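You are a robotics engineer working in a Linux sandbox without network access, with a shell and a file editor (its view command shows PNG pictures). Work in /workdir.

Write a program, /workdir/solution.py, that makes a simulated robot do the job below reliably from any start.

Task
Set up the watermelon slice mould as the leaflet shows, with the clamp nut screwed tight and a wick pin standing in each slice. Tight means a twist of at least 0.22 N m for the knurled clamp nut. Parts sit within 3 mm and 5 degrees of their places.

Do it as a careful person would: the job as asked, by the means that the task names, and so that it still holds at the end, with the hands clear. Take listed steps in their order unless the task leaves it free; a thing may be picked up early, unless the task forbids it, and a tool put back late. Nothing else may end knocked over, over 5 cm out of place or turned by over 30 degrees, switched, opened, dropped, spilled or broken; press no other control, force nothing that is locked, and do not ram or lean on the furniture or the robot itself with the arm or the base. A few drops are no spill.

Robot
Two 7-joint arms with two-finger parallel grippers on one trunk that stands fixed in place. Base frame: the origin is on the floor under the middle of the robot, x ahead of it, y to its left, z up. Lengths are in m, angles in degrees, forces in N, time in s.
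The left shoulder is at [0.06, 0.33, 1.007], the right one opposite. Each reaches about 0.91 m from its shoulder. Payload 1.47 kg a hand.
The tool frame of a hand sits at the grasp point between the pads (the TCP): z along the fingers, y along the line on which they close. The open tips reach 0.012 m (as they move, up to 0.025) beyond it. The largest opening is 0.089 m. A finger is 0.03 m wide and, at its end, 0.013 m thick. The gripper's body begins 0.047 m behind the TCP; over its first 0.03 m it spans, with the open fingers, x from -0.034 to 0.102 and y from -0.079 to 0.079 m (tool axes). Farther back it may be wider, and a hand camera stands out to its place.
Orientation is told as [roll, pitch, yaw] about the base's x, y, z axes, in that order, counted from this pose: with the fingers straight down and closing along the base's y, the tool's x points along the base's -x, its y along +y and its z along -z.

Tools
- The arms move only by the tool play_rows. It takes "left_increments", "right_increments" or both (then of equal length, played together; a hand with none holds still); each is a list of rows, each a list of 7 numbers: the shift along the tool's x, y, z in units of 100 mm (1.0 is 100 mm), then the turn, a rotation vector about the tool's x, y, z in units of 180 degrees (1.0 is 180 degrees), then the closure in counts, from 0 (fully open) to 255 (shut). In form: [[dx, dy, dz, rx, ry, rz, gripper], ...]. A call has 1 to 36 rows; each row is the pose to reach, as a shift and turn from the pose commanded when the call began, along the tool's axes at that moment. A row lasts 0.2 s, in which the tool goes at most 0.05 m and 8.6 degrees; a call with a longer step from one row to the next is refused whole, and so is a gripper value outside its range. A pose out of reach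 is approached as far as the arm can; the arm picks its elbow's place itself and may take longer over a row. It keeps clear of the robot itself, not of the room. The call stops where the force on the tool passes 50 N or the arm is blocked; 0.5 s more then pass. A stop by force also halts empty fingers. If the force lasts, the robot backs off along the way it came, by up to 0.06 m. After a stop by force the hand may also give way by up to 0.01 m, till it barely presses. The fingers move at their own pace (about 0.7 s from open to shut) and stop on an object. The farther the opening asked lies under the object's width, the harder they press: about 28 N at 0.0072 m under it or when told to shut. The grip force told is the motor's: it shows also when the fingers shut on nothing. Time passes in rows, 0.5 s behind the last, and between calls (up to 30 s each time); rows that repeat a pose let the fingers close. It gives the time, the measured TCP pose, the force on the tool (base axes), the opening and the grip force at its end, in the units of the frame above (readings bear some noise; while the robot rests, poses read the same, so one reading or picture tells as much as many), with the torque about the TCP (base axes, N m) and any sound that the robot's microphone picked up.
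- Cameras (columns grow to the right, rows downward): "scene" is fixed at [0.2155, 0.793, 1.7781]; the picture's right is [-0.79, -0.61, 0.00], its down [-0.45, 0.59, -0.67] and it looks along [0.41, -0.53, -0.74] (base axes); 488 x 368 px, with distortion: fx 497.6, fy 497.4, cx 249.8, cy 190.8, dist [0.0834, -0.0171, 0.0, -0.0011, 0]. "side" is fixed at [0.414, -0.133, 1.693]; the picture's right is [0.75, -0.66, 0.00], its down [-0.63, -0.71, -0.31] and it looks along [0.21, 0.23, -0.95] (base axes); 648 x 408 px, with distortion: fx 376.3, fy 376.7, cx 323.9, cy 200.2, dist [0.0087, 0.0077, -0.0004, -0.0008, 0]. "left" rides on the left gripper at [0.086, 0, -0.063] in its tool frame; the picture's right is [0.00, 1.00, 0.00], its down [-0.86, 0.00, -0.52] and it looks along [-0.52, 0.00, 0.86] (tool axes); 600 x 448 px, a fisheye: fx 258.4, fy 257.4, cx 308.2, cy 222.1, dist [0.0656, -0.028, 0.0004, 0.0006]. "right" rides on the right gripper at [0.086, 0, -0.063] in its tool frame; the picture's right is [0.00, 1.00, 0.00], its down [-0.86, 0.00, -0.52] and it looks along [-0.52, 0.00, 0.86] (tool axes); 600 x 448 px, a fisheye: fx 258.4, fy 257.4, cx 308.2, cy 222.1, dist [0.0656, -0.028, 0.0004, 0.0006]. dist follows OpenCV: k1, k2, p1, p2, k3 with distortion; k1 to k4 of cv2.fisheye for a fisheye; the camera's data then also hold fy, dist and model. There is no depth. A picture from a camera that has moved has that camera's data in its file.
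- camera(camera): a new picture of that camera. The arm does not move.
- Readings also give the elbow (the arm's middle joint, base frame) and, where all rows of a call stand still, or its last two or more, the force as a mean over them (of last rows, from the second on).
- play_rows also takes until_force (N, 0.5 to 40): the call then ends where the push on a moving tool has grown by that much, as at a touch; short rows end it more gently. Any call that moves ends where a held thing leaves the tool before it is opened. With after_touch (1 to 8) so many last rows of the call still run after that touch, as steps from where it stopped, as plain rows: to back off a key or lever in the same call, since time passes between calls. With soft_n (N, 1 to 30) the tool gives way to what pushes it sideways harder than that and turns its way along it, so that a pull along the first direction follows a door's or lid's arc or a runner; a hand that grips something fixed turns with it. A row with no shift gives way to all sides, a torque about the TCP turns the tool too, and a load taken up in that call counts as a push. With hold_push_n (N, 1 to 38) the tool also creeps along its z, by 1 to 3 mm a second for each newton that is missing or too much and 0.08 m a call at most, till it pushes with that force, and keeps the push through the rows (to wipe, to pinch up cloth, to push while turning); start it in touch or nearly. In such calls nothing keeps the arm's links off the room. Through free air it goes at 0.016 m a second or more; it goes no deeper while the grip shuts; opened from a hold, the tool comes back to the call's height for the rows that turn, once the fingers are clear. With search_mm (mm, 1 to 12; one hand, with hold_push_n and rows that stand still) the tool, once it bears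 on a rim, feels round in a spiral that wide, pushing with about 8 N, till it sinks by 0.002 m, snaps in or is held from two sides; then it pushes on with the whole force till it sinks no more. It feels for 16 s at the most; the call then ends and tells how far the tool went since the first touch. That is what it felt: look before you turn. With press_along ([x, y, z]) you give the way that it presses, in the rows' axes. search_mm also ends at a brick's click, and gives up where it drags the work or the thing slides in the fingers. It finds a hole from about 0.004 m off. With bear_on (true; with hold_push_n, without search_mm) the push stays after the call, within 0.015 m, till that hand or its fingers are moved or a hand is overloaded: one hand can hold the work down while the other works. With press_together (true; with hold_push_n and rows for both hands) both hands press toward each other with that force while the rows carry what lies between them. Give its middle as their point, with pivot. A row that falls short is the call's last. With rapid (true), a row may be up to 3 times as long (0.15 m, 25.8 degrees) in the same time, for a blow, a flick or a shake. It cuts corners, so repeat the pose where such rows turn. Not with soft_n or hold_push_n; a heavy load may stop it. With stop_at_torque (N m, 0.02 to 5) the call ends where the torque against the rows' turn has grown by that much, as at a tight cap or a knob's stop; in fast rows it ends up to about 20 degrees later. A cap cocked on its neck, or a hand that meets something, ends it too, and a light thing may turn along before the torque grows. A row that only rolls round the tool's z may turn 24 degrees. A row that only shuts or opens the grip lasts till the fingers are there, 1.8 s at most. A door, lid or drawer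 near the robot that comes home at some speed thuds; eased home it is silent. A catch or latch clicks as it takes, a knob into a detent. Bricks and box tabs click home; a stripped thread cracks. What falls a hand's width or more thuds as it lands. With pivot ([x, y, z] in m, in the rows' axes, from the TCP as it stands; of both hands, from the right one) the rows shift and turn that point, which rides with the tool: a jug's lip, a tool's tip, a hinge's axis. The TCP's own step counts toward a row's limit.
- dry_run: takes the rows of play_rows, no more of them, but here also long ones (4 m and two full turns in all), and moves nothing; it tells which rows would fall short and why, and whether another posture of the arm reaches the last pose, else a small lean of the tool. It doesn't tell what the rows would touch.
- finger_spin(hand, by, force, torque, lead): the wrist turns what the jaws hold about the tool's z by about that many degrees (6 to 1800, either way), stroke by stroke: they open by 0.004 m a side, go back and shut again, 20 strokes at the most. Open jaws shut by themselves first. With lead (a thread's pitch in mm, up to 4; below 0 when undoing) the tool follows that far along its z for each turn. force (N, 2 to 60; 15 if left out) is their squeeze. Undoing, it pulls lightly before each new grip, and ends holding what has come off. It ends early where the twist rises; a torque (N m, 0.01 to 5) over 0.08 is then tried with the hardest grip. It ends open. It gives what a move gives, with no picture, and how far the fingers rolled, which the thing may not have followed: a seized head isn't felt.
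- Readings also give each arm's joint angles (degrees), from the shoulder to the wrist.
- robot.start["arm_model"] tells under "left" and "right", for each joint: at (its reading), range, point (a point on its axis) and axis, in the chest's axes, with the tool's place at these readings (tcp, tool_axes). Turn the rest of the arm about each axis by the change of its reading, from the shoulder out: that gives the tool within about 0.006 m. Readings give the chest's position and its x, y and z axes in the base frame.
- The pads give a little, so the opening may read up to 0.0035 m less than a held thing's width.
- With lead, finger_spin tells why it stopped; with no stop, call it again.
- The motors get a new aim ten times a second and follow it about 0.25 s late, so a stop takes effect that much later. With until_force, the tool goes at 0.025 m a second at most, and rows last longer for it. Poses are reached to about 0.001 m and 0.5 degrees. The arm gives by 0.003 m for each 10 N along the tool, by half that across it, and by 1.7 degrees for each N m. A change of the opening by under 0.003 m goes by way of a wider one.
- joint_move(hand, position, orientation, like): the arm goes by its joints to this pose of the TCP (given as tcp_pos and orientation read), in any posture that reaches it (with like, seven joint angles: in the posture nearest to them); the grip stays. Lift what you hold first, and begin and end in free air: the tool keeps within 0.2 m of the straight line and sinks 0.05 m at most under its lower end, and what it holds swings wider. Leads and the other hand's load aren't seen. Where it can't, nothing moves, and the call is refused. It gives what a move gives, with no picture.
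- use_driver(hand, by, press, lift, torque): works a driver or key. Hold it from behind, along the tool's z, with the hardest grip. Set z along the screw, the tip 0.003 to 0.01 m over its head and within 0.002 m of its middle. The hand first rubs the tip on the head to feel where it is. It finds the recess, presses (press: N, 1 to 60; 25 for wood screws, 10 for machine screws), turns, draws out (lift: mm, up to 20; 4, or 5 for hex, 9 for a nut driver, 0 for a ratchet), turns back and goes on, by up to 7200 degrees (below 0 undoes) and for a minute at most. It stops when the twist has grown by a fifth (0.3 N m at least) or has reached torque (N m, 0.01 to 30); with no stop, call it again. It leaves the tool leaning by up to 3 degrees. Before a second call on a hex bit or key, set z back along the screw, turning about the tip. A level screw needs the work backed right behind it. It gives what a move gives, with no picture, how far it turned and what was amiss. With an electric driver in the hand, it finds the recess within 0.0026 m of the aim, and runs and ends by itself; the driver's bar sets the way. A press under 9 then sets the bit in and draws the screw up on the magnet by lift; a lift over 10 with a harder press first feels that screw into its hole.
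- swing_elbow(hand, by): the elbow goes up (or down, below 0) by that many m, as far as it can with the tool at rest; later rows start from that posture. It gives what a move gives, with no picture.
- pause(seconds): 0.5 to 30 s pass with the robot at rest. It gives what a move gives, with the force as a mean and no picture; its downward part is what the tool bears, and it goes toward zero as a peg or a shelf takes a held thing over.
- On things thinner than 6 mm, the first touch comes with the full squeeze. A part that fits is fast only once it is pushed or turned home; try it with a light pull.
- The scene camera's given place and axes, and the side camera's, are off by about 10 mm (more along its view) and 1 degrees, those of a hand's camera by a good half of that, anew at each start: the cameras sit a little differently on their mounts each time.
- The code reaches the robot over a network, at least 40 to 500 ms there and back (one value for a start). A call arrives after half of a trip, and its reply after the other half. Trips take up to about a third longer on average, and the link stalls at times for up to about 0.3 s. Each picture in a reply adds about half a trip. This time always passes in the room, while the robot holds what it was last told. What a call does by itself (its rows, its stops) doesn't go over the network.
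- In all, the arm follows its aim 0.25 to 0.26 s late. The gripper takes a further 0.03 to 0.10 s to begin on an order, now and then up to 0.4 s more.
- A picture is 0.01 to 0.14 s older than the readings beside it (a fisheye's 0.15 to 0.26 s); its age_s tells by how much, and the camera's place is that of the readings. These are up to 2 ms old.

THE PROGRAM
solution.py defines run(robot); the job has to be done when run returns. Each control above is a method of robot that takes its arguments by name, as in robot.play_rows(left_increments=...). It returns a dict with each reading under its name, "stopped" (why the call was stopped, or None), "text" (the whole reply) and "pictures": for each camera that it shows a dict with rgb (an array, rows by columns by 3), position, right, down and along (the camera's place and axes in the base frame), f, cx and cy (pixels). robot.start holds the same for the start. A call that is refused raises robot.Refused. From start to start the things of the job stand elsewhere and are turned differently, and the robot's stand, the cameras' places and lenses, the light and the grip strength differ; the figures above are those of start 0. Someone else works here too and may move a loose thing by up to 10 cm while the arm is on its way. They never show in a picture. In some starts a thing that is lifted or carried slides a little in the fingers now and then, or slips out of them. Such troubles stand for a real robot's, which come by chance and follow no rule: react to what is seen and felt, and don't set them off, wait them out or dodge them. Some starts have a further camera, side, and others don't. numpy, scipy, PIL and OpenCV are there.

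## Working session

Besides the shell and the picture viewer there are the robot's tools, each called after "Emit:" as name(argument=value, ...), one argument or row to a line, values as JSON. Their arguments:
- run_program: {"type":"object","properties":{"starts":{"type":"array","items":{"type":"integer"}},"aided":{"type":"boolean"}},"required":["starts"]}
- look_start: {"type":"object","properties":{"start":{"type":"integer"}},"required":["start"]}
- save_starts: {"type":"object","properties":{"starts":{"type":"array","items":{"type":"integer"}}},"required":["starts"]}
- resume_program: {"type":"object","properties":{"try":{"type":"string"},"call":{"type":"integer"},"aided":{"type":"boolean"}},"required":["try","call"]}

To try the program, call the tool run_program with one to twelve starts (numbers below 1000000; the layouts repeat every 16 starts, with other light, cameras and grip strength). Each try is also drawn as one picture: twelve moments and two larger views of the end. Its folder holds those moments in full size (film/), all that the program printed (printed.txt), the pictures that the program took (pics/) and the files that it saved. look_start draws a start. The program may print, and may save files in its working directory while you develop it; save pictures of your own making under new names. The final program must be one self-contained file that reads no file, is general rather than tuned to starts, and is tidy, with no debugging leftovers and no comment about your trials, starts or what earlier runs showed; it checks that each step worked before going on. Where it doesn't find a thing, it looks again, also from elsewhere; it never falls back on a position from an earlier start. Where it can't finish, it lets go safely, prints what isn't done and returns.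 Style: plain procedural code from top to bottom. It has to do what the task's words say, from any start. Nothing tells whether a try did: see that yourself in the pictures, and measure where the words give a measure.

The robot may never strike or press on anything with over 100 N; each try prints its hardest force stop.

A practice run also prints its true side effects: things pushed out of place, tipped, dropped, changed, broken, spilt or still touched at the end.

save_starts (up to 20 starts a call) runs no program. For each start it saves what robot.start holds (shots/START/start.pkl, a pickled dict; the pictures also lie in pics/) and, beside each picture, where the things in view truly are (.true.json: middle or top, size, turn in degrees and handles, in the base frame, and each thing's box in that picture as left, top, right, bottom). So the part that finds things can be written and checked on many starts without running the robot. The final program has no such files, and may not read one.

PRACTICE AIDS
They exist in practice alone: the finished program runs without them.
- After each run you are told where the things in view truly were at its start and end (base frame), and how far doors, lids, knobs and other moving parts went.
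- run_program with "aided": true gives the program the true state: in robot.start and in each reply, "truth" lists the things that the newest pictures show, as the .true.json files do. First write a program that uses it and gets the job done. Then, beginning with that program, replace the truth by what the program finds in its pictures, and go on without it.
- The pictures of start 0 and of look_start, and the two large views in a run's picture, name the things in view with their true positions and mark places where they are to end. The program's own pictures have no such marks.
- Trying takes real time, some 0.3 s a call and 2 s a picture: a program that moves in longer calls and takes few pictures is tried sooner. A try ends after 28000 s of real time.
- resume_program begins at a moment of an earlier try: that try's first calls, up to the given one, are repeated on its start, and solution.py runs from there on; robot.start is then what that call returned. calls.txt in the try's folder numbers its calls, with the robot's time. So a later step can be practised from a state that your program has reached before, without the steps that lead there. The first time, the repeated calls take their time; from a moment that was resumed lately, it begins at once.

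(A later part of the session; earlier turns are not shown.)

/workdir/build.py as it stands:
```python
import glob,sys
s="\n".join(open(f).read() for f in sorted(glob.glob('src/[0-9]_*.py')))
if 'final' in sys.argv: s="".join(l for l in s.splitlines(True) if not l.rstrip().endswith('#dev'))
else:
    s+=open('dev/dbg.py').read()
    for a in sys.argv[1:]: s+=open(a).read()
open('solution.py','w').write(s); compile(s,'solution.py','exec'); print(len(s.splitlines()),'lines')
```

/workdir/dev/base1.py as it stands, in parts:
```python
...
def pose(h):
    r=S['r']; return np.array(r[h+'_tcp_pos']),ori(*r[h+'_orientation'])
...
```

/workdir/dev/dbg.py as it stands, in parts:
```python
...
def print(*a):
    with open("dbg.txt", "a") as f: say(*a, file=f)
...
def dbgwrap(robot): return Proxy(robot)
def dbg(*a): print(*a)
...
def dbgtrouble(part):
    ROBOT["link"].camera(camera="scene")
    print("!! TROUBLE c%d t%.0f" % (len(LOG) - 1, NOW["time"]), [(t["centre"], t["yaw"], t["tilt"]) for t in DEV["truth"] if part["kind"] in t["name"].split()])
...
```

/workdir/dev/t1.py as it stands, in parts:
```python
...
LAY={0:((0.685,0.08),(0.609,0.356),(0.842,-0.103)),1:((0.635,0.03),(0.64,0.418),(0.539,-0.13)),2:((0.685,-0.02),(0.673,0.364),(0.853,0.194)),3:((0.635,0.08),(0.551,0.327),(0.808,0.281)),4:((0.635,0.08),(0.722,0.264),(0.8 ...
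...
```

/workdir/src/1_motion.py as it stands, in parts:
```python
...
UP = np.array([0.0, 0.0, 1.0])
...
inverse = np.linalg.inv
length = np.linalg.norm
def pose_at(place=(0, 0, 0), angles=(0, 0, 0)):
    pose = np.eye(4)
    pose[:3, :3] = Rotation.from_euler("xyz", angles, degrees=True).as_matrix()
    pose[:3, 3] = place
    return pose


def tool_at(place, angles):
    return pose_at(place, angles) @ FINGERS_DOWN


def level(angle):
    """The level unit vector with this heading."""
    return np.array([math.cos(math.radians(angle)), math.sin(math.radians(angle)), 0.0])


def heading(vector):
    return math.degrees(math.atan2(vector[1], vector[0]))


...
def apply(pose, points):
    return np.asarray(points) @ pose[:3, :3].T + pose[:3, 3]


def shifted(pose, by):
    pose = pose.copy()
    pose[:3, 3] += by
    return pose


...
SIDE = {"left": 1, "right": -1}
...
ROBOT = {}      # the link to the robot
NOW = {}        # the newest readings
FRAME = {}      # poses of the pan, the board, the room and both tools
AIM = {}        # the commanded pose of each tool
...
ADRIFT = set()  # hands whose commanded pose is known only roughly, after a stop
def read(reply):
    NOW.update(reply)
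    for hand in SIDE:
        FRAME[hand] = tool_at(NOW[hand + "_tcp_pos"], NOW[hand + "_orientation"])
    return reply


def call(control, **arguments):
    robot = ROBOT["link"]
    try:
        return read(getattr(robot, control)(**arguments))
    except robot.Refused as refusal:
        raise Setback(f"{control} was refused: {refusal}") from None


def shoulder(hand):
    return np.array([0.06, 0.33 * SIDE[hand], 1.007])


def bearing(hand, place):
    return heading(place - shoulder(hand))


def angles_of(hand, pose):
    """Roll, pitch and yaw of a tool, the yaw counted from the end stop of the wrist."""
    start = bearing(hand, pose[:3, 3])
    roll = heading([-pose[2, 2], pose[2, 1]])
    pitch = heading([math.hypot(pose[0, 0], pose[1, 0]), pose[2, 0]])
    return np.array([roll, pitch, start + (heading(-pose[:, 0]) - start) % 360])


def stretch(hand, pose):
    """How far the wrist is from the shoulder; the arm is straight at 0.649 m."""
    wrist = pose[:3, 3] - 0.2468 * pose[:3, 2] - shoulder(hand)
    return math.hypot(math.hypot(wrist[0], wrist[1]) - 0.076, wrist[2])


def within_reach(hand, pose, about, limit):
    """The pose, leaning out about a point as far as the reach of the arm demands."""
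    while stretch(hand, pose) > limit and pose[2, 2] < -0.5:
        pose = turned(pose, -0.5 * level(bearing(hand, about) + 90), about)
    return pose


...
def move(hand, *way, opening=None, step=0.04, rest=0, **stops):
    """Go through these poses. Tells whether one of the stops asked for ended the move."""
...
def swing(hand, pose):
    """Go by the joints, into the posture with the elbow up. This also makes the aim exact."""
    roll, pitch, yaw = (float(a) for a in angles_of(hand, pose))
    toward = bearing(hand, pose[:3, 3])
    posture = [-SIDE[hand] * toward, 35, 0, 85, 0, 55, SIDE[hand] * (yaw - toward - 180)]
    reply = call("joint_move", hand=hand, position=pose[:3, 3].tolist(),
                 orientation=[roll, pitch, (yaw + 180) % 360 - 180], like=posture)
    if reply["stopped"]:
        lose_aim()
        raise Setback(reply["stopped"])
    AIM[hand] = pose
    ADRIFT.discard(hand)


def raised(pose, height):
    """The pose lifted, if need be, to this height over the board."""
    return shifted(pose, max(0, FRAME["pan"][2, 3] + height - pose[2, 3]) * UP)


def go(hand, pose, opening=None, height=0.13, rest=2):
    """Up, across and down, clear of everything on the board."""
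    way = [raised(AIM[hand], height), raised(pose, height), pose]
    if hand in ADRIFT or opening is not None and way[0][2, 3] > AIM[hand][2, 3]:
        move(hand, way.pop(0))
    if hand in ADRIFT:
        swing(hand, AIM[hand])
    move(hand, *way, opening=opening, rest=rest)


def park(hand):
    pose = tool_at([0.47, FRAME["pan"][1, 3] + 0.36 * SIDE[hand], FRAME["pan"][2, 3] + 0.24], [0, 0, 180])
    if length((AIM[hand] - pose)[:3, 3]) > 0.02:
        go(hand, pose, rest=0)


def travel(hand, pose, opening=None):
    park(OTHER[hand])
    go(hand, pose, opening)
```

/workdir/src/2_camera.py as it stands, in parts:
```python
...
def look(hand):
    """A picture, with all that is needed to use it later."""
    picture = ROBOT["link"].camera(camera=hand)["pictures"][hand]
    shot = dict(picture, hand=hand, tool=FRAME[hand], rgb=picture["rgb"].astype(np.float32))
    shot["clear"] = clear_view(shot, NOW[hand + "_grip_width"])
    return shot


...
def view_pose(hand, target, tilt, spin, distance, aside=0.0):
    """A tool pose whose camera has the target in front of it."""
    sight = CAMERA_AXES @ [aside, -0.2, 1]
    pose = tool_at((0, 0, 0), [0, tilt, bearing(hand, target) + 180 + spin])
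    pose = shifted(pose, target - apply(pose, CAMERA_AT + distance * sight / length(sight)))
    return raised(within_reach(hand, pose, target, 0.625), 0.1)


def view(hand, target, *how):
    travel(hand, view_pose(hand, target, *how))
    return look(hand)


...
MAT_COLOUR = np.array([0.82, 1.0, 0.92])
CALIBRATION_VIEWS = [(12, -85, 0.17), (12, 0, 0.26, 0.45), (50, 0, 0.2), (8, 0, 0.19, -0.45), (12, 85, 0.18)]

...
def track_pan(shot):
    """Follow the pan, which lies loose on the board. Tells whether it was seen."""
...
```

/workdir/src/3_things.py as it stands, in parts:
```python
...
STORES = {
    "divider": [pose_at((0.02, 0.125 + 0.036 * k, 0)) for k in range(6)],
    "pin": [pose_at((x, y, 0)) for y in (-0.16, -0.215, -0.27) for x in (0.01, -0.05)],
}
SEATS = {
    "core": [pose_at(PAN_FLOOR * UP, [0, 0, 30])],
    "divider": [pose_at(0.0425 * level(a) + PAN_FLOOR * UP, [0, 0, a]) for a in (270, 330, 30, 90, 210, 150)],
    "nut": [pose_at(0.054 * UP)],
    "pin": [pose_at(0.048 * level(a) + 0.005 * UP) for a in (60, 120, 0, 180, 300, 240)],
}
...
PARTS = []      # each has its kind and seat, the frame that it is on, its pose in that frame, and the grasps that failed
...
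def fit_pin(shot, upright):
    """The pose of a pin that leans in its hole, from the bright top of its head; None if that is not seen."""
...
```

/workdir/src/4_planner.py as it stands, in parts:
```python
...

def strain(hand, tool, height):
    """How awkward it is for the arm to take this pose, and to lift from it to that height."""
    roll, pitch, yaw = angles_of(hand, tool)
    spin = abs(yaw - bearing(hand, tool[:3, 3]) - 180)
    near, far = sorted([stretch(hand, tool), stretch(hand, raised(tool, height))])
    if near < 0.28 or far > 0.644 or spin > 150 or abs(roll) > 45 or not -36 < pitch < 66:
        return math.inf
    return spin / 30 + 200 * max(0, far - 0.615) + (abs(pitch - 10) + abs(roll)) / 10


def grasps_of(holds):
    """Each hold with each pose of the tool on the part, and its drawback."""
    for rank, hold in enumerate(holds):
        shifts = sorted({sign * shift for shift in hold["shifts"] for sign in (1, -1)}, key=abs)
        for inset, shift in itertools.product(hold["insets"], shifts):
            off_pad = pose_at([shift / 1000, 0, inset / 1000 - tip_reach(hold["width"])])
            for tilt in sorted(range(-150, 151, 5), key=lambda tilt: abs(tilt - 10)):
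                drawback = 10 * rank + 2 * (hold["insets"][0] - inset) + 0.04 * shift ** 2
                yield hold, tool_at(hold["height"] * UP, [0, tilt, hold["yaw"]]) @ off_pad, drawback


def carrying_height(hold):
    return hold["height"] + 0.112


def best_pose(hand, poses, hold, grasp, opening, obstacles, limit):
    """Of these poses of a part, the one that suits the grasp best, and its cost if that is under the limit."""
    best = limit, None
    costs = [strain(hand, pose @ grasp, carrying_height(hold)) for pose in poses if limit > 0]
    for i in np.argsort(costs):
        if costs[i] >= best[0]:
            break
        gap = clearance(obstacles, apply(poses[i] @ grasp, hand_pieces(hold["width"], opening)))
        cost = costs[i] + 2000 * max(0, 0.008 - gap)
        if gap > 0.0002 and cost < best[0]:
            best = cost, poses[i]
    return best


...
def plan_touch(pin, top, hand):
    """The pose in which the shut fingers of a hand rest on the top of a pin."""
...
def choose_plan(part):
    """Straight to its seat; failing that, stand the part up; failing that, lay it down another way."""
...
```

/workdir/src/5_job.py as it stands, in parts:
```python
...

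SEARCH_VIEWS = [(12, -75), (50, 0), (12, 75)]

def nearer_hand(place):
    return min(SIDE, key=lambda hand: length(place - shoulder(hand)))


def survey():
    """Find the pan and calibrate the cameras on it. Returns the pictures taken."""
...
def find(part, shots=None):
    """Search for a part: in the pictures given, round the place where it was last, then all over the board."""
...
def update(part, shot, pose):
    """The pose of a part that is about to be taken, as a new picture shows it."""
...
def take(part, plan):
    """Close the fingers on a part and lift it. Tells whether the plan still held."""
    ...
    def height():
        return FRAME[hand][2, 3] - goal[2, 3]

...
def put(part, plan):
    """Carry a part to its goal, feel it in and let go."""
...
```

```bash
cd /workdir && cat > dev/q5.py <<'E'
exec(open('dev/o2.py').read())
L=pickle.load(open('runs/020_start304/log.pkl','rb'))
for h in SIDE: print(h,[j['range'] for j in L[0][1]['arm_model'][h]['joints']] if isinstance(L[0][1]['arm_model'][h],dict) and 'joints' in L[0][1]['arm_model'][h] else L[0][1]['arm_model'][h])
def arm_angles(hand, pose):
    flange = pose[:3, 3] - 0.2468 * pose[:3, 2] - shoulder(hand)
    aside = -level(heading(flange))
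    for _ in range(4):
        wrist = flange + 0.076 * aside
        span, out = length(wrist), level(heading(wrist))
        slope = math.asin(wrist[2] / span) - math.acos(min(1, (0.0347 + span ** 2) / (0.7024 * span))) - 0.2225
        forearm = math.cos(slope) * out + math.sin(slope) * UP
        aside = (forearm @ pose[:3, 2]) * pose[:3, 2] - forearm
        aside /= length(aside)
    normal = np.cross(UP, out)
    bend = math.degrees(math.acos(forearm @ pose[:3, 2]))
    twist = heading([-pose[:3, 2] @ np.cross(forearm, normal), pose[:3, 2] @ normal])
    spin = heading([-aside @ pose[:3, 0], aside @ pose[:3, 1]])
    return np.array([span*1000, twist, bend, spin])
n=0
for f in ('020_start304','018_start205','020_start300'):
  for tag,r in pickle.load(open(f'runs/{f}/log.pkl','rb')):
    if 'right_elbow' in r:
        for h in SIDE:
            J=np.array(r[h+'_joint angles']); P=tool_at(r[h+'_tcp_pos'],r[h+'_orientation']); key=tuple((J/8).round())
            if abs(J[2])<4 and key not in globals().setdefault('seen',set()):
                seen.add(key); n+=1
                if n<30: print(h,J.round(),arm_angles(h,P).round(),round(stretch(h,P)*1000),(angles_of(h,P)-[0,0,bearing(h,P[:3,3])+180]).round())
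E
python3 dev/q5.py | cut -c1-400
```

```text
left {'at': [46.13, -34.32, -24.74, 123.23, -13.65, 88.61, -154.36], 'range': [[-175.0, 175.0], [-116.0, 118.0], [-175.0, 175.0], [-3.0, 181.0], [-175.0, 175.0], [-95.0, 178.0], [-175.0, 175.0]], 'point': [[0.06, 0.33, 0.0], [0.06, 0.33, 0.0], [-0.0545, 0.4491, 0.242], [-0.0113, 0.4359, 0.2689], [0.3069, 0.3035, 0.3358], [0.3069, 0.3035, 0.3358], [0.3754, 0.2706, 0.2388]], 'axis': [[0.0, 0.0, -1.0
right {'at': [27.11, -1.38, 5.39, 110.74, 0.14, 70.63, -147.55], 'range': [[-175.0, 175.0], [-116.0, 118.0], [-175.0, 175.0], [-3.0, 181.0], [-175.0, 175.0], [-95.0, 178.0], [-175.0, 175.0]], 'point': [[0.06, -0.33, 0.0], [0.06, -0.33, 0.0], [0.0537, -0.3332, 0.2929], [0.098, -0.305, 0.2942], [0.3922, -0.1177, 0.2537], [0.3922, -0.1177, 0.2537], [0.4564, -0.0769, 0.1567]], 'axis': [[0.0, 0.0, 1.0]
right [ 14.  -4.   3. 133.  -3.  19.   5.] [376.  -3.  19.   5.] 383 [-0. 32. -2.]
left [ 16.  -6.  -3. 134.   3.  19.  -4.] [367.  -4.  19.   5.] 375 [-0. 32. -2.]
right [ 41.  53.  -0.  56. -14.  64.  99.] [622. -15.  64.  99.] 623 [ -9.  13. -91.]
right [  6. -11.   0. 126.   0.  65.   6.] [404.   0.  65.   6.] 404 [-0.  0. -6.]
right [ 20.  41.   0.  65. -12.  73.  85.] [607. -13.  73.  85.] 607 [  0.  12. -78.]
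right [ 46.  53.   2.  54. -16.  66.  99.] [625. -14.  66.  99.] 625 [ -8.  12. -91.]
left [  10.   31.    0.   90.   14.   61. -101.] [543. -14.  61. 101.] 541 [  0.  12. -90.]
left [ 21.  31.  -2.  89.   1.  60. 104.] [ 545.    0.   60. -105.] 545 [  0.   0. 105.]
left [-25.  -6.   4. 122.   0.  64. -22.] [425.  -0.  64.  21.] 425 [  0.   0. -21.]
right [ 12.  -9.   1. 124.   0.  65.  13.] [415.   0.  65.  13.] 415 [  0.  -0. -13.]
right [ 13.  -9.   1. 125.   0.  64.  13.] [410.   0.  64.  13.] 410 [ -0.   0. -13.]
left [-42. -15.  -3. 124.  -1.  71. 136.] [ 415.    0.   71. -135.] 415 [  0.   0. 135.]
left [ 11.  -6.   2. 135.   4.  19.  -6.] [367.  -4.  19.   5.] 374 [ 0. 32. -2.]
```

```bash
cd /workdir && cat > dev/ed.py <<'E'
def sub(f,a,b,c=1):
    f={'1':'src/1_motion.py','2':'src/2_camera.py','3':'src/3_things.py','4':'src/4_planner.py','5':'src/5_job.py'}.get(f,f)
    s=open(f).read(); assert s.count(a)>=1,(f,a); open(f,'w').write(s.replace(a,b) if c==0 else s.replace(a,b,c))
def cut(f,a,b,new):
    f={'1':'src/1_motion.py','2':'src/2_camera.py','3':'src/3_things.py','4':'src/4_planner.py','5':'src/5_job.py'}.get(f,f)
    s=open(f).read(); i=s.index(a); j=s.index(b,i+1) if b else len(s); open(f,'w').write(s[:i]+new+s[j:])
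E
python3 - <<'E'
exec(open('dev/ed.py').read())
cut('1','def stretch(','def within_reach','''def arm_posture(hand, poses):
    """With the elbow up: the span from shoulder to wrist (straight at 0.649 m) and the three angles of the wrist."""
    def unit(vectors):
        return vectors / length(vectors, axis=-1, keepdims=True)

    def dot(a, b):
        return (a * b).sum(-1, keepdims=True)

    x, y, z, place = np.moveaxis(poses[..., :3, :], -1, 0)
    flange = place - 0.2468 * z - shoulder(hand)
    crank = -unit(flange * [1, 1, 0])
    for _ in range(3):
        wrist = flange + 0.076 * crank
        span, out = length(wrist, axis=-1, keepdims=True), unit(wrist * [1, 1, 0])
        slope = np.arcsin(wrist[..., 2:] / span) - np.arccos(np.minimum(1, (0.0347 + span ** 2) / (0.7024 * span)))
        forearm = np.cos(slope - 0.2225) * out + np.sin(slope - 0.2225) * UP
        crank = unit(dot(forearm, z) * z - forearm)
    sideways = np.cross(UP, out)
    angles = (np.arctan2(dot(z, sideways), dot(z, np.cross(sideways, forearm))), np.arccos(dot(forearm, z)),
              np.arctan2(dot(crank, y), -dot(crank, x)))
    return span[..., 0], *(np.degrees(angle[..., 0]) for angle in angles)


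def stretch(hand, pose):
    return arm_posture(hand, pose)[0]


''')
sub('1','''    posture = [-SIDE[hand] * toward, 35, 0, 85, 0, 55, SIDE[hand] * (yaw - toward - 180)]
''','''    _, twist, bend, spin = (float(value) for value in arm_posture(hand, pose))
    posture = [-SIDE[hand] * toward, 35, 0, 85, -SIDE[hand] * twist, bend, -SIDE[hand] * spin]
''')
sub('1','''    toward = bearing(hand, pose[:3, 3])
    _, twist''','''    toward = bearing(hand, pose[:3, 3])
    _, twist''')
sub('1','''    way = [raised(AIM[hand], height), raised(pose, height), pose]
    if hand in ADRIFT or''','''    way = [raised(AIM[hand], height), raised(pose, height), pose]
    if abs(NOW[hand + "_joint angles"][2]) > 75 or abs(NOW[hand + "_joint angles"][4]) > 110:
        ADRIFT.add(hand)
    if hand in ADRIFT or''')
cut('4','def strain(','def grasps_of','''def strain(hand, tools, height):
    """How awkward it is for the arm to take each of these poses, and to lift from it to that height."""
    lifted = tools.copy()
    lifted[:, 2, 3] = FRAME["pan"][2, 3] + height
    span, twist, bend, spin = np.abs(arm_posture(hand, np.stack([tools, lifted])))
    pitch = np.degrees(np.arcsin(tools[:, 2, 0]))
    roll = np.degrees(np.arctan2(tools[:, 2, 1], -tools[:, 2, 2]))
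    able = ((span > 0.28) & (span < 0.644) & (twist < 95) & (bend > 15) & (spin < 150)).all(0)
    able &= (np.abs(roll) < 50) & (pitch > -50) & (pitch < 70)
    cost = spin[0] / 30 + 200 * np.maximum(0, span.max(0) - 0.615) + (np.abs(pitch - 10) + np.abs(roll)) / 10
    return np.where(able, cost, np.inf)


''')
sub('4','''    costs = [strain(hand, pose @ grasp, carrying_height(hold)) for pose in poses if limit > 0]
''','''    costs = strain(hand, np.array(poses) @ grasp, carrying_height(hold)) if limit > 0 and poses else []
''')
sub('2','CALIBRATION_VIEWS = [(12, -85, 0.17), (12, 0, 0.26, 0.45), (50, 0, 0.2), (8, 0, 0.19, -0.45), (12, 85, 0.18)]','CALIBRATION_VIEWS = [(35, -95, 0.19), (5, -60, 0.17), (10, 0, 0.26, 0.45), (8, 0, 0.19, -0.45), (35, 95, 0.19)]')
sub('5','SEARCH_VIEWS = [(12, -75), (50, 0), (12, 75)]','SEARCH_VIEWS = [(-8, -115), (0, 0), (-8, 115)]')
E
cat > dev/q6.py <<'E'
exec(open('dev/o2.py').read()); exec([l for l in open('dev/t1.py') if l.startswith('LAY')][0])
import time
for k in (1,10,11,13):
    pan=np.array([*LAY[k][0],0.739]); FRAME.update(pan=pose_at(pan),board=pose_at(pan),room=np.eye(4))
    for h in SIDE:
        print(k,h,*[np.round(np.array(arm_posture(h,view_pose(h,pan+0.047*UP,*how)))*[1000,1,1,1]).astype(int) for how in CALIBRATION_VIEWS])
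    for y in (-0.3,0.3):
        p=pan+[0,y,0]; h=nearer_hand(p); print('   search',*[np.round(np.array(arm_posture(h,view_pose(h,p,*how,d)))*[1000,1,1,1]).astype(int) for how in SEARCH_VIEWS for d in (0.17,0.28)])
    PARTS[:] = [dict(kind=kind, seat=seat, failed=[], on="board" if kind in STORES else "room", pose=STORES[kind][i] if kind in STORES else pose_at([*LAY[k][1 if kind=='core' else 2],0.739])) for kind in SEATS for i, seat in enumerate(SEATS[kind])]
    t=time.time(); out=[]
    for p in PARTS:
        pl=choose_plan(p); h=pl['hand']; out.append('%s%d'%(h[0],angles_of(h,pl['start']@pl['grasp'])[1])); p.update(on='pan',pose=p['seat'])
    print('  ',*out,round(time.time()-t,1))
for x,z in ((0.58, 0.98), (0.52, 1.03), (0.62, 1.02)): print(np.round(arm_posture('left',tool_at([x,0.21,z],[0,32,165])),2))
E
python3 dev/q6.py
```

```text
1 left [623 -33  84 122] [558  -5  59  67] [534  -2  54  11] [515   1  48  -8] [ 623   33   84 -122]
1 right [624 -35  80 125] [587  -5  63  66] [562  -2  57  11] [544   1  51  -8] [ 624   35   80 -125]
   search [500  10  47 107] [506   9  60 105] [480   0  49   0] [542   0  66   0] [ 500  -10   47 -107] [ 506   -9   60 -105]
   search [497  10  47 107] [503   9  59 104] [477   0  48   0] [539   0  66   0] [ 497  -10   47 -107] [ 503   -9   59 -104]
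   l9 l9 l9 l9 l9 l9 l9 r10 r10 l9 r10 r10 r10 r10 23.9
10 left [623 -37  76 129] [609  -5  68  66] [583  -2  60  10] [565   1  54  -8] [ 623   37   76 -129]
10 right [622 -32  86 121] [541  -5  57  67] [518  -2  53  12] [498   1  46  -9] [ 622   32   86 -121]
   search [498  10  47 107] [504   9  59 105] [479   0  48   0] [540   0  66   0] [ 498  -10   47 -107] [ 504   -9   59 -105]
   search [505  10  48 108] [511   9  60 105] [486   0  49   0] [547   0  67   0] [ 505  -10   48 -108] [ 511   -9   60 -105]
   r19 r9 l15 r15 l9 l9 l9 r9 r10 r10 r9 r9 r9 r9 28.0
11 left [624 -39  73 131] [624  -5  71  66] [601  -2  63  10] [584   1  56  -7] [ 624   39   73 -131]
11 right [625 -49  61 144] [625  -6  57  67] [622  -3  59  10] [623   2  58  -7] [ 625   49   61 -144]
   search [604   8  62 110] [606   8  72 107] [585   0  62   0] [623   0  76   0] [ 604   -8   62 -110] [ 606   -8   72 -107]
   search [597   8  60 110] [599   8  70 107] [578   0  60   0] [624   0  78   0] [ 597   -8   60 -110] [ 599   -8   70 -107]
   l9 l19 l15 l15 l9 l9 l9 l29 l29 l14 l29 r15 r29 r15 21.7
13 left [602 -32  83 123] [519  -6  55  68] [497  -2  51  12] [477   2  44  -9] [ 602   32   83 -123]
13 right [624 -41  70 134] [623  -5  67  66] [617  -2  66   9] [600   1  59  -7] [ 624   41   70 -134]
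   search [518  10  49 108] [523   9  61 105] [499   0  50   0] [559   0  68   0] [ 518  -10   49 -108] [ 523   -9   61 -105]
   search [505  10  48 108] [511   9  60 105] [486   0  49   0] [547   0  67   0] [ 505  -10   48 -108] [ 511   -9   60 -105]
   l9 l9 l9 l9 l9 l9 l9 r20 l9 l9 l9 r9 l15 r10 26.5
[ 0.37 -3.37 19.17  4.96]
[ 0.34 -0.48 28.66  0.79]
[ 0.42 -3.77 26.73  6.09]<string>:48: RuntimeWarning: invalid value encountered in arcsin
```

```bash
cd /workdir && sed -i 's/pitch = np.degrees(np.arcsin(tools\[:, 2, 0\]))/pitch = np.degrees(np.arcsin(np.clip(tools[:, 2, 0], -1, 1)))/' src/4_planner.py && cat > dev/x2.py <<'E'

def pinline(tag):
    T=DEV["truth"]; row=['.']*6
    for x in T:
        if 'pin' in x['name'].split():
            d=apply(inverse(FRAME["pan"]),np.array(x['centre']))
            if np.hypot(*d[:2])<0.06:
                k=int(np.argmin([length(d[:2]-p[:2,3]) for p in SEATS["pin"]])); row[k]=str(x['tilt'])
    print("PINS %-10s t%.0f"%(tag,NOW["time"])," ".join(row)); return row
def begin(robot):
    robot = dbgwrap(robot)
    ROBOT["link"], FRAME["room"] = robot, np.eye(4)
    read(robot.start)
    PARTS[:] = [dict(kind=kind, seat=seat, failed=[], on="board" if kind in STORES else None,
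                     pose=STORES[kind][i] if kind in STORES else np.eye(4))
                for kind in SEATS for i, seat in enumerate(SEATS[kind])]
    shots = survey()
    for part in PARTS:
        if part["on"] is None: find(part, shots)
    pins=[]
    for p in [p for p in PARTS if p["kind"]=="pin"]:
        try:
            plan=choose_plan(p)
            if take(p,plan): put(p,plan); pins.append(p)
        except Setback as e:
            print("!! skip",e); dbgtrouble(p); p["on"]=None; move(plan["hand"],opening=0.03); move(plan["hand"],raised(AIM[plan["hand"]],0.13))
        pinline("put")
    return pins
def offset(shot,p):
    q=fit_pin(shot,FRAME["pan"]@p["seat"])
    return None if q is None else (apply(q,0.06*UP)-apply(FRAME["pan"]@p["seat"],0.06*UP))*[1,1,0]
E
cat > dev/x3.py <<'E'

def run0(robot):
    pins=begin(robot); rng=np.random.default_rng(int(abs(NOW["left_elbow"][0])*1e4))
    hand=nearer_hand(FRAME["pan"][:3,3])
    for name,spot,depth in (("hover",(-0.085,0,0.047),-0.002),("board",(-0.06,0.11,0),0.002),("rim",(-0.085,0,0.047),0.002)):
        tool=tool_at(apply(FRAME["pan"],np.array(spot)+0.025*UP),[0,0,180])
        if stretch(hand,raised(tool,0.13))>0.645: continue
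        travel(hand,shifted(tool,0.012*UP),0); move(hand,shifted(tool,-depth*UP),step=0.002,rest=2); pinline(name)
        for k in range(3): call("pause",seconds=7); pinline(name+"%.1f"%NOW[hand+"_contact_force"][2])
        move(hand,shifted(tool,0.012*UP),step=0.002); pinline("off")
    for rnd in range(4):
        shot=view(hand,apply(FRAME["pan"],0.065*UP),12,0,0.15); track_pan(shot)
        for k,p in enumerate(pins):
            off=offset(shot,p)
            if off is None or length(off)<0.0035: continue
            i=[q is p for q in PARTS].index(True)-8; before=pinline("before")[i]
            over,depth,rows=rng.choice([1.2,2.2,3.2]),rng.choice([1.2,2.2,3.5]),rng.choice([2,6])
            top=apply(FRAME["pan"]@p["seat"],0.06*UP)+off
            stroke=-off*(1+over/1000/length(off))
            tool=plan_touch(p,top,hand)
            go(hand,shifted(tool,0.008*UP),0,height=0.115,rest=1)
            low=shifted(tool,-depth/1000*UP)
            move(hand,*[shifted(tool,z*UP) for z in (0.005,0.003,0.0015,0,-depth/2000)]+[low]*2+[shifted(low,stroke*s) for s in np.linspace(0,1,rows+1)[1:]]+[shifted(low,stroke)]*2+[shifted(tool,stroke+z*UP) for z in (-depth/2000,0.0005,0.003,0.008)])
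            after=pinline("nudge%d"%i)[i]
            move(hand,shifted(AIM[hand],0.04*UP),rest=2); s2=look(hand); o2=offset(s2,p); u=-off/length(off)
            print("NUDGE",i,over,depth,rows,before,after,"%.1f %.0f"%(length(off)*1000,heading(off)),"%.1f %.1f"%((o2@u*1000,o2@np.cross(UP,u)*1000) if o2 is not None else (99,99)),"%.0f %.0f"%tuple(angles_of(hand,tool)[1:]))
            shot=s2
    for h in SIDE: park(h)
E
python3 build.py dev/x2.py dev/x3.py
```

```text
1365 lines
```

Emit:
run_program(
  starts=[305,306,307,308,309,310,311,312],
  aided=true,
)

```text
start 305: the program ran to its end; ended at 428 s after 184 calls; force stops 0; side effects: none; picture: runs/021_start305/film.png
truly, at the start (base frame, m): grooved mould core middle [0.64, 0.418, 0.746], turned -90.0 degrees; mould divider middle [0.655, 0.335, 0.763], turned 0.0 degrees; mould divider middle [0.655, 0.299, 0.763], turned 0.0 degrees; mould divider middle [0.655, 0.263, 0.763], turned 0.0 degrees; mould divider middle [0.655, 0.227, 0.763], turned 0.0 degrees; mould divider middle [0.655, 0.191, 0.763], turned 0.0 degrees; mould divider middle [0.655, 0.155, 0.763], turned 0.0 degrees; wick pin middle [0.584, -0.131, 0.769], turned 0.0 degrees; wick pin middle [0.586, -0.186, 0.769], turned 0.0 degrees; wick pin middle [0.585, -0.239, 0.769], turned 0.0 degrees; wick pin middle [0.645, -0.129, 0.769], turned 0.0 degrees; wick pin middle [0.645, -0.184, 0.769], turned 0.0 degrees; wick pin middle [0.644, -0.24, 0.769], turned 0.0 degrees; knurled clamp nut middle [0.539, -0.13, 0.758], turned -13.0 degrees; slice mould pan middle [0.635, 0.03, 0.768], turned -90.0 degrees
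truly, at the end (base frame, m): grooved mould core middle [0.64, 0.418, 0.746], turned -90.0 degrees; mould divider middle [0.655, 0.335, 0.763], turned 0.0 degrees; mould divider middle [0.655, 0.299, 0.763], turned 0.0 degrees; mould divider middle [0.655, 0.263, 0.763], turned 0.0 degrees; mould divider middle [0.655, 0.227, 0.763], turned 0.0 degrees; mould divider middle [0.655, 0.191, 0.763], turned 0.0 degrees; mould divider middle [0.655, 0.155, 0.763], turned 0.0 degrees; wick pin middle [0.61, 0.073, 0.774], turned 59.0 degrees; wick pin middle [0.586, 0.03, 0.774], turned -13.0 degrees; wick pin middle [0.611, -0.013, 0.774], turned 46.0 degrees; wick pin middle [0.659, 0.073, 0.774], turned 14.0 degrees; wick pin middle [0.681, 0.03, 0.774], turned 16.0 degrees; wick pin middle [0.657, -0.011, 0.774], turned -31.0 degrees; knurled clamp nut middle [0.539, -0.13, 0.758], turned -13.0 degrees

start 306: the program ran to its end; ended at 414 s after 176 calls; force stops 0; side effects: none; picture: runs/021_start306/film.png
truly, at the start (base frame, m): grooved mould core middle [0.673, 0.364, 0.747], turned 0.0 degrees; mould divider middle [0.705, 0.285, 0.763], turned 0.0 degrees; mould divider middle [0.705, 0.249, 0.763], turned 0.0 degrees; mould divider middle [0.705, 0.213, 0.763], turned 0.0 degrees; mould divider middle [0.705, 0.177, 0.763], turned 0.0 degrees; mould divider middle [0.705, 0.141, 0.763], turned 0.0 degrees; mould divider middle [0.705, 0.105, 0.763], turned 0.0 degrees; wick pin middle [0.634, -0.181, 0.769], turned 0.0 degrees; wick pin middle [0.636, -0.236, 0.769], turned 0.0 degrees; wick pin middle [0.635, -0.289, 0.769], turned 0.0 degrees; wick pin middle [0.695, -0.179, 0.769], turned 0.0 degrees; wick pin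 middle [0.695, -0.234, 0.769], turned 0.0 degrees; wick pin middle [0.694, -0.29, 0.769], turned 0.0 degrees; knurled clamp nut middle [0.853, 0.194, 0.758], turned 31.0 degrees; door middle [0.0, -0.672, 0.999], turned to 0.0 degrees (shut 0.0, open 100.0); slice mould pan middle [0.685, -0.02, 0.768], turned -90.0 degrees
truly, at the end (base frame, m): grooved mould core middle [0.673, 0.364, 0.747], turned 0.0 degrees; mould divider middle [0.705, 0.285, 0.763], turned 0.0 degrees; mould divider middle [0.705, 0.249, 0.763], turned 0.0 degrees; mould divider middle [0.705, 0.213, 0.763], turned 0.0 degrees; mould divider middle [0.705, 0.177, 0.763], turned 0.0 degrees; mould divider middle [0.705, 0.141, 0.763], turned 0.0 degrees; mould divider middle [0.705, 0.105, 0.763], turned 0.0 degrees; wick pin middle [0.661, 0.023, 0.774], turned 57.0 degrees; wick pin middle [0.639, -0.02, 0.774], turned -13.0 degrees; wick pin middle [0.661, -0.064, 0.774], turned 36.0 degrees; wick pin middle [0.71, 0.023, 0.774], turned 15.0 degrees; wick pin middle [0.734, -0.02, 0.774], turned 15.0 degrees; wick pin middle [0.71, -0.062, 0.774], turned -14.0 degrees; knurled clamp nut middle [0.853, 0.194, 0.758], turned 31.0 degrees
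truly, parts that move: door turns from 0 (shut) to 100 (open) degrees: 0 at the start, 0 to 0 on the way, 0 at the end

start 307: the program ran to its end; ended at 458 s after 187 calls; force stops 0; side effects: none; picture: runs/021_start307/film.png
truly, at the start (base frame, m): grooved mould core middle [0.551, 0.327, 0.755], turned 95.0 degrees; mould divider middle [0.655, 0.385, 0.763], turned 0.0 degrees; mould divider middle [0.655, 0.349, 0.763], turned 0.0 degrees; mould divider middle [0.655, 0.313, 0.763], turned 0.0 degrees; mould divider middle [0.655, 0.277, 0.763], turned 0.0 degrees; mould divider middle [0.655, 0.241, 0.763], turned 0.0 degrees; mould divider middle [0.655, 0.205, 0.763], turned 0.0 degrees; wick pin middle [0.584, -0.081, 0.769], turned 0.0 degrees; wick pin middle [0.586, -0.136, 0.769], turned 0.0 degrees; wick pin middle [0.585, -0.189, 0.769], turned 0.0 degrees; wick pin middle [0.645, -0.079, 0.769], turned 0.0 degrees; wick pin middle [0.645, -0.134, 0.769], turned 0.0 degrees; wick pin middle [0.644, -0.19, 0.769], turned 0.0 degrees; knurled clamp nut middle [0.808, 0.281, 0.758], turned -6.0 degrees; slice mould pan middle [0.635, 0.08, 0.768], turned -90.0 degrees; mould board middle [0.685, 0.08, 0.743], turned -90.0 degrees
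truly, at the end (base frame, m): grooved mould core middle [0.551, 0.327, 0.755], turned 95.0 degrees; mould divider middle [0.655, 0.385, 0.763], turned 0.0 degrees; mould divider middle [0.655, 0.349, 0.763], turned 0.0 degrees; mould divider middle [0.655, 0.313, 0.763], turned 0.0 degrees; mould divider middle [0.655, 0.277, 0.763], turned 0.0 degrees; mould divider middle [0.655, 0.241, 0.763], turned 0.0 degrees; mould divider middle [0.655, 0.205, 0.763], turned 0.0 degrees; wick pin middle [0.612, 0.121, 0.774], turned 44.0 degrees; wick pin middle [0.59, 0.081, 0.774], turned 45.0 degrees; wick pin middle [0.611, 0.042, 0.774], turned 45.0 degrees; wick pin middle [0.661, 0.122, 0.774], turned 45.0 degrees; wick pin middle [0.682, 0.08, 0.774], turned 13.0 degrees; wick pin middle [0.659, 0.037, 0.774], turned -31.0 degrees; knurled clamp nut middle [0.808, 0.281, 0.758], turned -6.0 degrees

start 308: the program ran to its end; ended at 499 s after 189 calls; force stops 0; side effects: none; picture: runs/021_start308/film.png
truly, at the start (base frame, m): grooved mould core middle [0.722, 0.264, 0.755], turned -125.0 degrees; mould divider middle [0.655, 0.385, 0.763], turned 0.0 degrees; mould divider middle [0.655, 0.349, 0.763], turned 0.0 degrees; mould divider middle [0.655, 0.313, 0.763], turned 0.0 degrees; mould divider middle [0.655, 0.277, 0.763], turned 0.0 degrees; mould divider middle [0.655, 0.241, 0.763], turned 0.0 degrees; mould divider middle [0.655, 0.205, 0.763], turned 0.0 degrees; wick pin middle [0.584, -0.081, 0.769], turned 0.0 degrees; wick pin middle [0.586, -0.136, 0.769], turned 0.0 degrees; wick pin middle [0.585, -0.189, 0.769], turned 0.0 degrees; wick pin middle [0.645, -0.079, 0.769], turned 0.0 degrees; wick pin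 middle [0.645, -0.134, 0.769], turned 0.0 degrees; wick pin middle [0.644, -0.19, 0.769], turned 0.0 degrees; knurled clamp nut middle [0.836, 0.206, 0.758], turned -82.0 degrees; slice mould pan middle [0.635, 0.08, 0.768], turned -90.0 degrees; mould board middle [0.685, 0.08, 0.743], turned -90.0 degrees
truly, at the end (base frame, m): grooved mould core middle [0.722, 0.264, 0.755], turned -124.0 degrees; mould divider middle [0.655, 0.385, 0.763], turned 0.0 degrees; mould divider middle [0.655, 0.349, 0.763], turned 0.0 degrees; mould divider middle [0.655, 0.313, 0.763], turned 0.0 degrees; mould divider middle [0.655, 0.277, 0.763], turned 0.0 degrees; mould divider middle [0.655, 0.241, 0.763], turned 0.0 degrees; mould divider middle [0.655, 0.205, 0.763], turned 0.0 degrees; wick pin middle [0.537, -0.065, 0.745], turned -171.0 degrees; wick pin middle [0.59, 0.081, 0.774], turned 45.0 degrees; wick pin middle [0.61, 0.041, 0.774], turned 45.0 degrees; wick pin middle [0.659, 0.123, 0.774], turned 45.0 degrees; wick pin middle [0.681, 0.081, 0.774], turned 15.0 degrees; wick pin middle [0.659, 0.039, 0.774], turned -32.0 degrees; knurled clamp nut middle [0.836, 0.206, 0.758], turned -82.0 degrees

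start 309: the program ran to its end; ended at 262 s after 123 calls; force stops 1, the hardest at 50 N; side effects: mould knob is still touched; picture: runs/021_start309/film.png
truly, at the start (base frame, m): grooved mould core middle [0.798, 0.27, 0.755], turned 30.0 degrees; mould divider middle [0.655, 0.335, 0.763], turned 0.0 degrees; mould divider middle [0.655, 0.299, 0.763], turned 0.0 degrees; mould divider middle [0.655, 0.263, 0.763], turned 0.0 degrees; mould divider middle [0.655, 0.227, 0.763], turned 0.0 degrees; mould divider middle [0.655, 0.191, 0.763], turned 0.0 degrees; mould divider middle [0.655, 0.155, 0.763], turned 0.0 degrees; wick pin middle [0.584, -0.131, 0.769], turned 0.0 degrees; wick pin middle [0.586, -0.186, 0.769], turned 0.0 degrees; wick pin middle [0.585, -0.239, 0.769], turned 0.0 degrees; wick pin middle [0.645, -0.129, 0.769], turned 0.0 degrees; wick pin middle [0.645, -0.184, 0.769], turned 0.0 degrees; wick pin middle [0.644, -0.24, 0.769], turned 0.0 degrees; knurled clamp nut middle [0.561, 0.151, 0.758], turned 170.0 degrees; door middle [-0.05, -0.622, 0.999], turned to 0.0 degrees (shut 0.0, open 100.0); slice mould pan middle [0.635, 0.03, 0.768], turned -90.0 degrees
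truly, at the end (base frame, m): grooved mould core middle [0.798, 0.27, 0.755], turned 30.0 degrees; mould divider middle [0.655, 0.335, 0.763], turned 0.0 degrees; mould divider middle [0.655, 0.299, 0.763], turned 0.0 degrees; mould divider middle [0.655, 0.263, 0.763], turned 0.0 degrees; mould divider middle [0.655, 0.227, 0.763], turned 0.0 degrees; mould divider middle [0.655, 0.191, 0.763], turned 0.0 degrees; mould divider middle [0.655, 0.155, 0.763], turned 0.0 degrees; wick pin middle [0.61, 0.072, 0.774], turned 59.0 degrees; wick pin middle [0.587, 0.033, 0.774], turned -13.0 degrees; wick pin middle [0.613, -0.009, 0.774], turned 45.0 degrees; wick pin middle [0.646, -0.13, 0.769], turned 0.0 degrees; wick pin middle [0.685, 0.031, 0.774], turned 15.0 degrees; wick pin middle [0.657, -0.011, 0.774], turned -31.0 degrees; knurled clamp nut middle [0.561, 0.155, 0.758], turned 170.0 degrees; slice mould pan middle [0.635, 0.03, 0.768], turned -90.0 degrees; mould board middle [0.685, 0.03, 0.743], turned -90.0 degrees
truly, parts that move: door turns from 0 (shut) to 100 (open) degrees: 0 at the start, 0 to 0 on the way, 0 at the end

start 310: the program ran to its end; ended at 482 s after 182 calls; force stops 0; side effects: none; picture: runs/021_start310/film.png
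truly, at the start (base frame, m): grooved mould core middle [0.799, 0.214, 0.755], turned 121.0 degrees; mould divider middle [0.655, 0.335, 0.763], turned 0.0 degrees; mould divider middle [0.655, 0.299, 0.763], turned 0.0 degrees; mould divider middle [0.655, 0.263, 0.763], turned 0.0 degrees; mould divider middle [0.655, 0.227, 0.763], turned 0.0 degrees; mould divider middle [0.655, 0.191, 0.763], turned 0.0 degrees; mould divider middle [0.655, 0.155, 0.763], turned 0.0 degrees; wick pin middle [0.584, -0.131, 0.769], turned 0.0 degrees; wick pin middle [0.586, -0.186, 0.769], turned 0.0 degrees; wick pin middle [0.585, -0.239, 0.769], turned 0.0 degrees; wick pin middle [0.645, -0.129, 0.769], turned 0.0 degrees; wick pin middle [0.645, -0.184, 0.769], turned 0.0 degrees; wick pin middle [0.644, -0.24, 0.769], turned 0.0 degrees; knurled clamp nut middle [0.733, 0.254, 0.758], turned -106.0 degrees; door middle [-0.05, -0.622, 0.999], turned to 0.0 degrees (shut 0.0, open 100.0); slice mould pan middle [0.635, 0.03, 0.768], turned -90.0 degrees
truly, at the end (base frame, m): grooved mould core middle [0.799, 0.214, 0.755], turned 121.0 degrees; mould divider middle [0.655, 0.335, 0.763], turned 0.0 degrees; mould divider middle [0.655, 0.299, 0.763], turned 0.0 degrees; mould divider middle [0.655, 0.263, 0.763], turned 0.0 degrees; mould divider middle [0.655, 0.227, 0.763], turned 0.0 degrees; mould divider middle [0.655, 0.191, 0.763], turned 0.0 degrees; mould divider middle [0.655, 0.155, 0.763], turned 0.0 degrees; wick pin middle [0.611, 0.072, 0.774], turned 59.0 degrees; wick pin middle [0.587, 0.029, 0.774], turned -13.0 degrees; wick pin middle [0.61, -0.012, 0.774], turned 46.0 degrees; wick pin middle [0.66, 0.073, 0.774], turned 14.0 degrees; wick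 pin middle [0.683, 0.031, 0.774], turned 11.0 degrees; wick pin middle [0.658, -0.011, 0.774], turned -31.0 degrees; knurled clamp nut middle [0.733, 0.254, 0.758], turned -106.0 degrees
truly, parts that move: door turns from 0 (shut) to 100 (open) degrees: 0 at the start, 0 to 0 on the way, 0 at the end

start 311: the program ran to its end; ended at 438 s after 190 calls; force stops 0; side effects: none; picture: runs/021_start311/film.png
truly, at the start (base frame, m): grooved mould core middle [0.582, 0.354, 0.755], turned -149.0 degrees; mould divider middle [0.655, 0.385, 0.763], turned 0.0 degrees; mould divider middle [0.655, 0.349, 0.763], turned 0.0 degrees; mould divider middle [0.655, 0.313, 0.763], turned 0.0 degrees; mould divider middle [0.655, 0.277, 0.763], turned 0.0 degrees; mould divider middle [0.655, 0.241, 0.763], turned 0.0 degrees; mould divider middle [0.655, 0.205, 0.763], turned 0.0 degrees; wick pin middle [0.584, -0.081, 0.769], turned 0.0 degrees; wick pin middle [0.586, -0.136, 0.769], turned 0.0 degrees; wick pin middle [0.585, -0.189, 0.769], turned 0.0 degrees; wick pin middle [0.645, -0.079, 0.769], turned 0.0 degrees; wick pin middle [0.645, -0.134, 0.769], turned 0.0 degrees; wick pin middle [0.644, -0.19, 0.769], turned 0.0 degrees; knurled clamp nut middle [0.731, -0.192, 0.758], turned -143.0 degrees; slice mould pan middle [0.635, 0.08, 0.768], turned -90.0 degrees; mould board middle [0.685, 0.08, 0.743], turned -90.0 degrees
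truly, at the end (base frame, m): grooved mould core middle [0.582, 0.354, 0.755], turned -149.0 degrees; mould divider middle [0.655, 0.385, 0.763], turned 0.0 degrees; mould divider middle [0.655, 0.349, 0.763], turned 0.0 degrees; mould divider middle [0.655, 0.313, 0.763], turned 0.0 degrees; mould divider middle [0.655, 0.277, 0.763], turned 0.0 degrees; mould divider middle [0.655, 0.241, 0.763], turned 0.0 degrees; mould divider middle [0.655, 0.205, 0.763], turned 0.0 degrees; wick pin middle [0.609, 0.119, 0.774], turned 45.0 degrees; wick pin middle [0.591, 0.08, 0.774], turned 45.0 degrees; wick pin middle [0.61, 0.038, 0.774], turned 46.0 degrees; wick pin middle [0.658, 0.124, 0.774], turned 45.0 degrees; wick pin middle [0.682, 0.077, 0.774], turned 11.0 degrees; wick pin middle [0.657, 0.037, 0.774], turned -31.0 degrees; knurled clamp nut middle [0.731, -0.192, 0.758], turned -142.0 degrees

start 312: the program ran to its end; ended at 464 s after 181 calls; force stops 0; side effects: none; picture: runs/021_start312/film.png
truly, at the start (base frame, m): grooved mould core middle [0.721, 0.256, 0.755], turned -24.0 degrees; mould divider middle [0.655, 0.385, 0.763], turned 0.0 degrees; mould divider middle [0.655, 0.349, 0.763], turned 0.0 degrees; mould divider middle [0.655, 0.313, 0.763], turned 0.0 degrees; mould divider middle [0.655, 0.277, 0.763], turned 0.0 degrees; mould divider middle [0.655, 0.241, 0.763], turned 0.0 degrees; mould divider middle [0.655, 0.205, 0.763], turned 0.0 degrees; wick pin middle [0.584, -0.081, 0.769], turned 0.0 degrees; wick pin middle [0.586, -0.136, 0.769], turned 0.0 degrees; wick pin middle [0.585, -0.189, 0.769], turned 0.0 degrees; wick pin middle [0.645, -0.079, 0.769], turned 0.0 degrees; wick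 pin middle [0.645, -0.134, 0.769], turned 0.0 degrees; wick pin middle [0.644, -0.19, 0.769], turned 0.0 degrees; knurled clamp nut middle [0.777, -0.167, 0.758], turned -147.0 degrees; slice mould pan middle [0.635, 0.08, 0.768], turned -90.0 degrees; mould board middle [0.685, 0.08, 0.743], turned -90.0 degrees
truly, at the end (base frame, m): grooved mould core middle [0.721, 0.256, 0.755], turned -24.0 degrees; mould divider middle [0.655, 0.385, 0.763], turned 0.0 degrees; mould divider middle [0.655, 0.349, 0.763], turned 0.0 degrees; mould divider middle [0.655, 0.313, 0.763], turned 0.0 degrees; mould divider middle [0.655, 0.277, 0.763], turned 0.0 degrees; mould divider middle [0.655, 0.241, 0.763], turned 0.0 degrees; mould divider middle [0.655, 0.205, 0.763], turned 0.0 degrees; wick pin middle [0.61, 0.119, 0.774], turned 45.0 degrees; wick pin middle [0.586, 0.081, 0.774], turned 45.0 degrees; wick pin middle [0.61, 0.038, 0.774], turned 46.0 degrees; wick pin middle [0.658, 0.122, 0.774], turned 45.0 degrees; wick pin middle [0.682, 0.082, 0.774], turned 14.0 degrees; wick pin middle [0.659, 0.04, 0.774], turned -32.0 degrees; knurled clamp nut middle [0.777, -0.167, 0.758], turned -147.0 degrees
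```

```bash
cd /workdir && for k in 305 306 307 308; do echo == $k; grep -E "^PINS (hover|board|rim|off)" runs/021_start$k/dbg.txt | awk '{printf "%s:%s%s%s%s%s%s ", $2,$4,$5,$6,$7,$8,$9}'; echo; done; grep -hE "^calibr" runs/021_*/dbg.txt | cut -c1-80; grep -E "!! (skip|CRASH|early)|##" runs/021_*/dbg.txt | cut -c10-200; grep -c blocked runs/021_*/dbg.txt | tr '\n' ' '; cat > dev/q7.py <<'E'
import glob,sys,numpy as np
R=np.array([[float(v) for v in l.split()[1:]] for f in glob.glob(f'runs/{sys.argv[1]}_*/dbg.txt') for l in open(f) if l.startswith('NUDGE') and ' . ' not in l])
print(len(R))
for c,name in((1,'over'),(2,'depth'),(3,'rows'),(0,'pin'),(4,'before')):
    for v in np.unique(R[:,c]):
        S=R[R[:,c]==v]; print(name,v,len(S),''.join(str(int(x)) for x in sorted(S[:,5])),'u %.1f v %.1f'%(np.median(S[:,8]),np.median(abs(S[:,9]))))
E
python3 dev/q7.py 021
```

```text
== 305
hover:263262 hover-0.6:263262 hover-0.1:263262 hover0.6:263262 off:263262 board:264263 board3.2:364263 board3.1:366264 board3.8:566264 off:566265 rim:666265 rim4.4:666367 rim4.3:666367 rim3.5:666367 off:666367 
== 306
hover:664166 hover0.0:664166 hover0.4:664166 hover-0.4:664166 off:664166 board:664166 board1.2:666266 board1.0:666266 board2.0:666266 off:666266 rim:666268 rim2.3:666268 rim2.7:666268 rim1.8:666268 off:666267 
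== 307
hover:886867 hover-0.4:886867 hover0.8:886867 hover-0.1:886867 off:886867 board:886867 board1.6:886867 board3.3:886868 board3.2:886868 off:886868 rim:9861068 rim3.1:10861068 rim3.4:10861068 rim2.9:10861068 off:886868 
== 308
hover:8.3841 hover-1.3:8.3841 hover0.1:8.3841 hover0.2:8.3841 off:8.3841 board:8.4841 board3.1:8.4862 board2.0:8.6862 board2.4:8.6862 off:8.6862 rim:10.61063 rim2.2:10.61064 rim2.6:10.61064 rim2.9:10.61069 off:8.6867 
calibrated [0.635  0.0301 0.7388] [0.635  0.0303 0.7386] 0.02662827316273581
calibrated [ 0.685 -0.02   0.739] [ 0.685  -0.0198  0.7388] -0.07595818646595828
calibrated [0.6351 0.0801 0.7386] [0.6351 0.0801 0.7383] 0.016345064349757337
calibrated [0.635  0.08   0.7388] [0.635  0.0801 0.7386] -0.006554376092900111
calibrated [0.635  0.0301 0.7389] [0.635  0.0302 0.7388] -0.04429927653557937
calibrated [0.6349 0.0301 0.7384] [0.635  0.0302 0.7383] -0.054058966299662954
calibrated [0.635  0.08   0.7387] [0.635  0.0801 0.7384] 0.009773800186663698
calibrated [0.6351 0.0801 0.7389] [0.6352 0.0801 0.7387] -0.006455834262527474
start308/dbg.txt:!! skip joint_move was refused: it found no way there; nothing moved
start309/dbg.txt:!! skip joint_move was refused: it found no way there; nothing moved
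start309/dbg.txt:  ## call 122 stopped in row 7 (left hand): the force on the tool passed its limit at 50 N (the readings are from after the stop); the commanded pose is now the measured one
start309/dbg.txt:!! CRASH Traceback (most recent call last):
runs/021_start305/dbg.txt:0 runs/021_start306/dbg.txt:0 runs/021_start307/dbg.txt:0 runs/021_start308/dbg.txt:0 runs/021_start309/dbg.txt:0 runs/021_start310/dbg.txt:0 runs/021_start311/dbg.txt:0 runs/021_start312/dbg.txt:0 68
over 1.2 23 22222333346666666666788 u 0.9 v 1.6
over 2.2 20 11122222233333466666 u 1.6 v 1.1
over 3.2 25 2223333333334455556666788 u 3.3 v 0.9
depth 1.2 25 2222223334466666666667788 u 1.6 v 1.6
depth 2.2 26 12223333333333344555566688 u 2.8 v 0.9
depth 3.5 17 11222223333666666 u 2.0 v 1.0
rows 2.0 27 222223333333344566666666678 u 2.2 v 1.1
rows 6.0 41 11122222222233333333334455566666666667888 u 2.0 v 1.0
pin 0.0 18 222233333445778888 u 2.6 v 1.2
pin 1.0 7 1233366 u 1.8 v 1.2
pin 2.0 18 133333355666666666 u 2.0 v 1.5
pin 3.0 4 2334 u 1.9 v 1.1
pin 4.0 17 22222234566666666 u 2.8 v 0.9
pin 5.0 4 1223 u 1.9 v 0.4
before 3.0 2 56 u 4.0 v 1.5
before 4.0 11 22233445668 u 2.2 v 1.5
before 5.0 3 226 u 1.6 v 0.9
before 6.0 37 1122222233333333334455666666666666666 u 2.0 v 1.2
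before 7.0 3 223 u 1.9 v 0.3
before 8.0 12 123333377888 u 1.6 v 2.0
```

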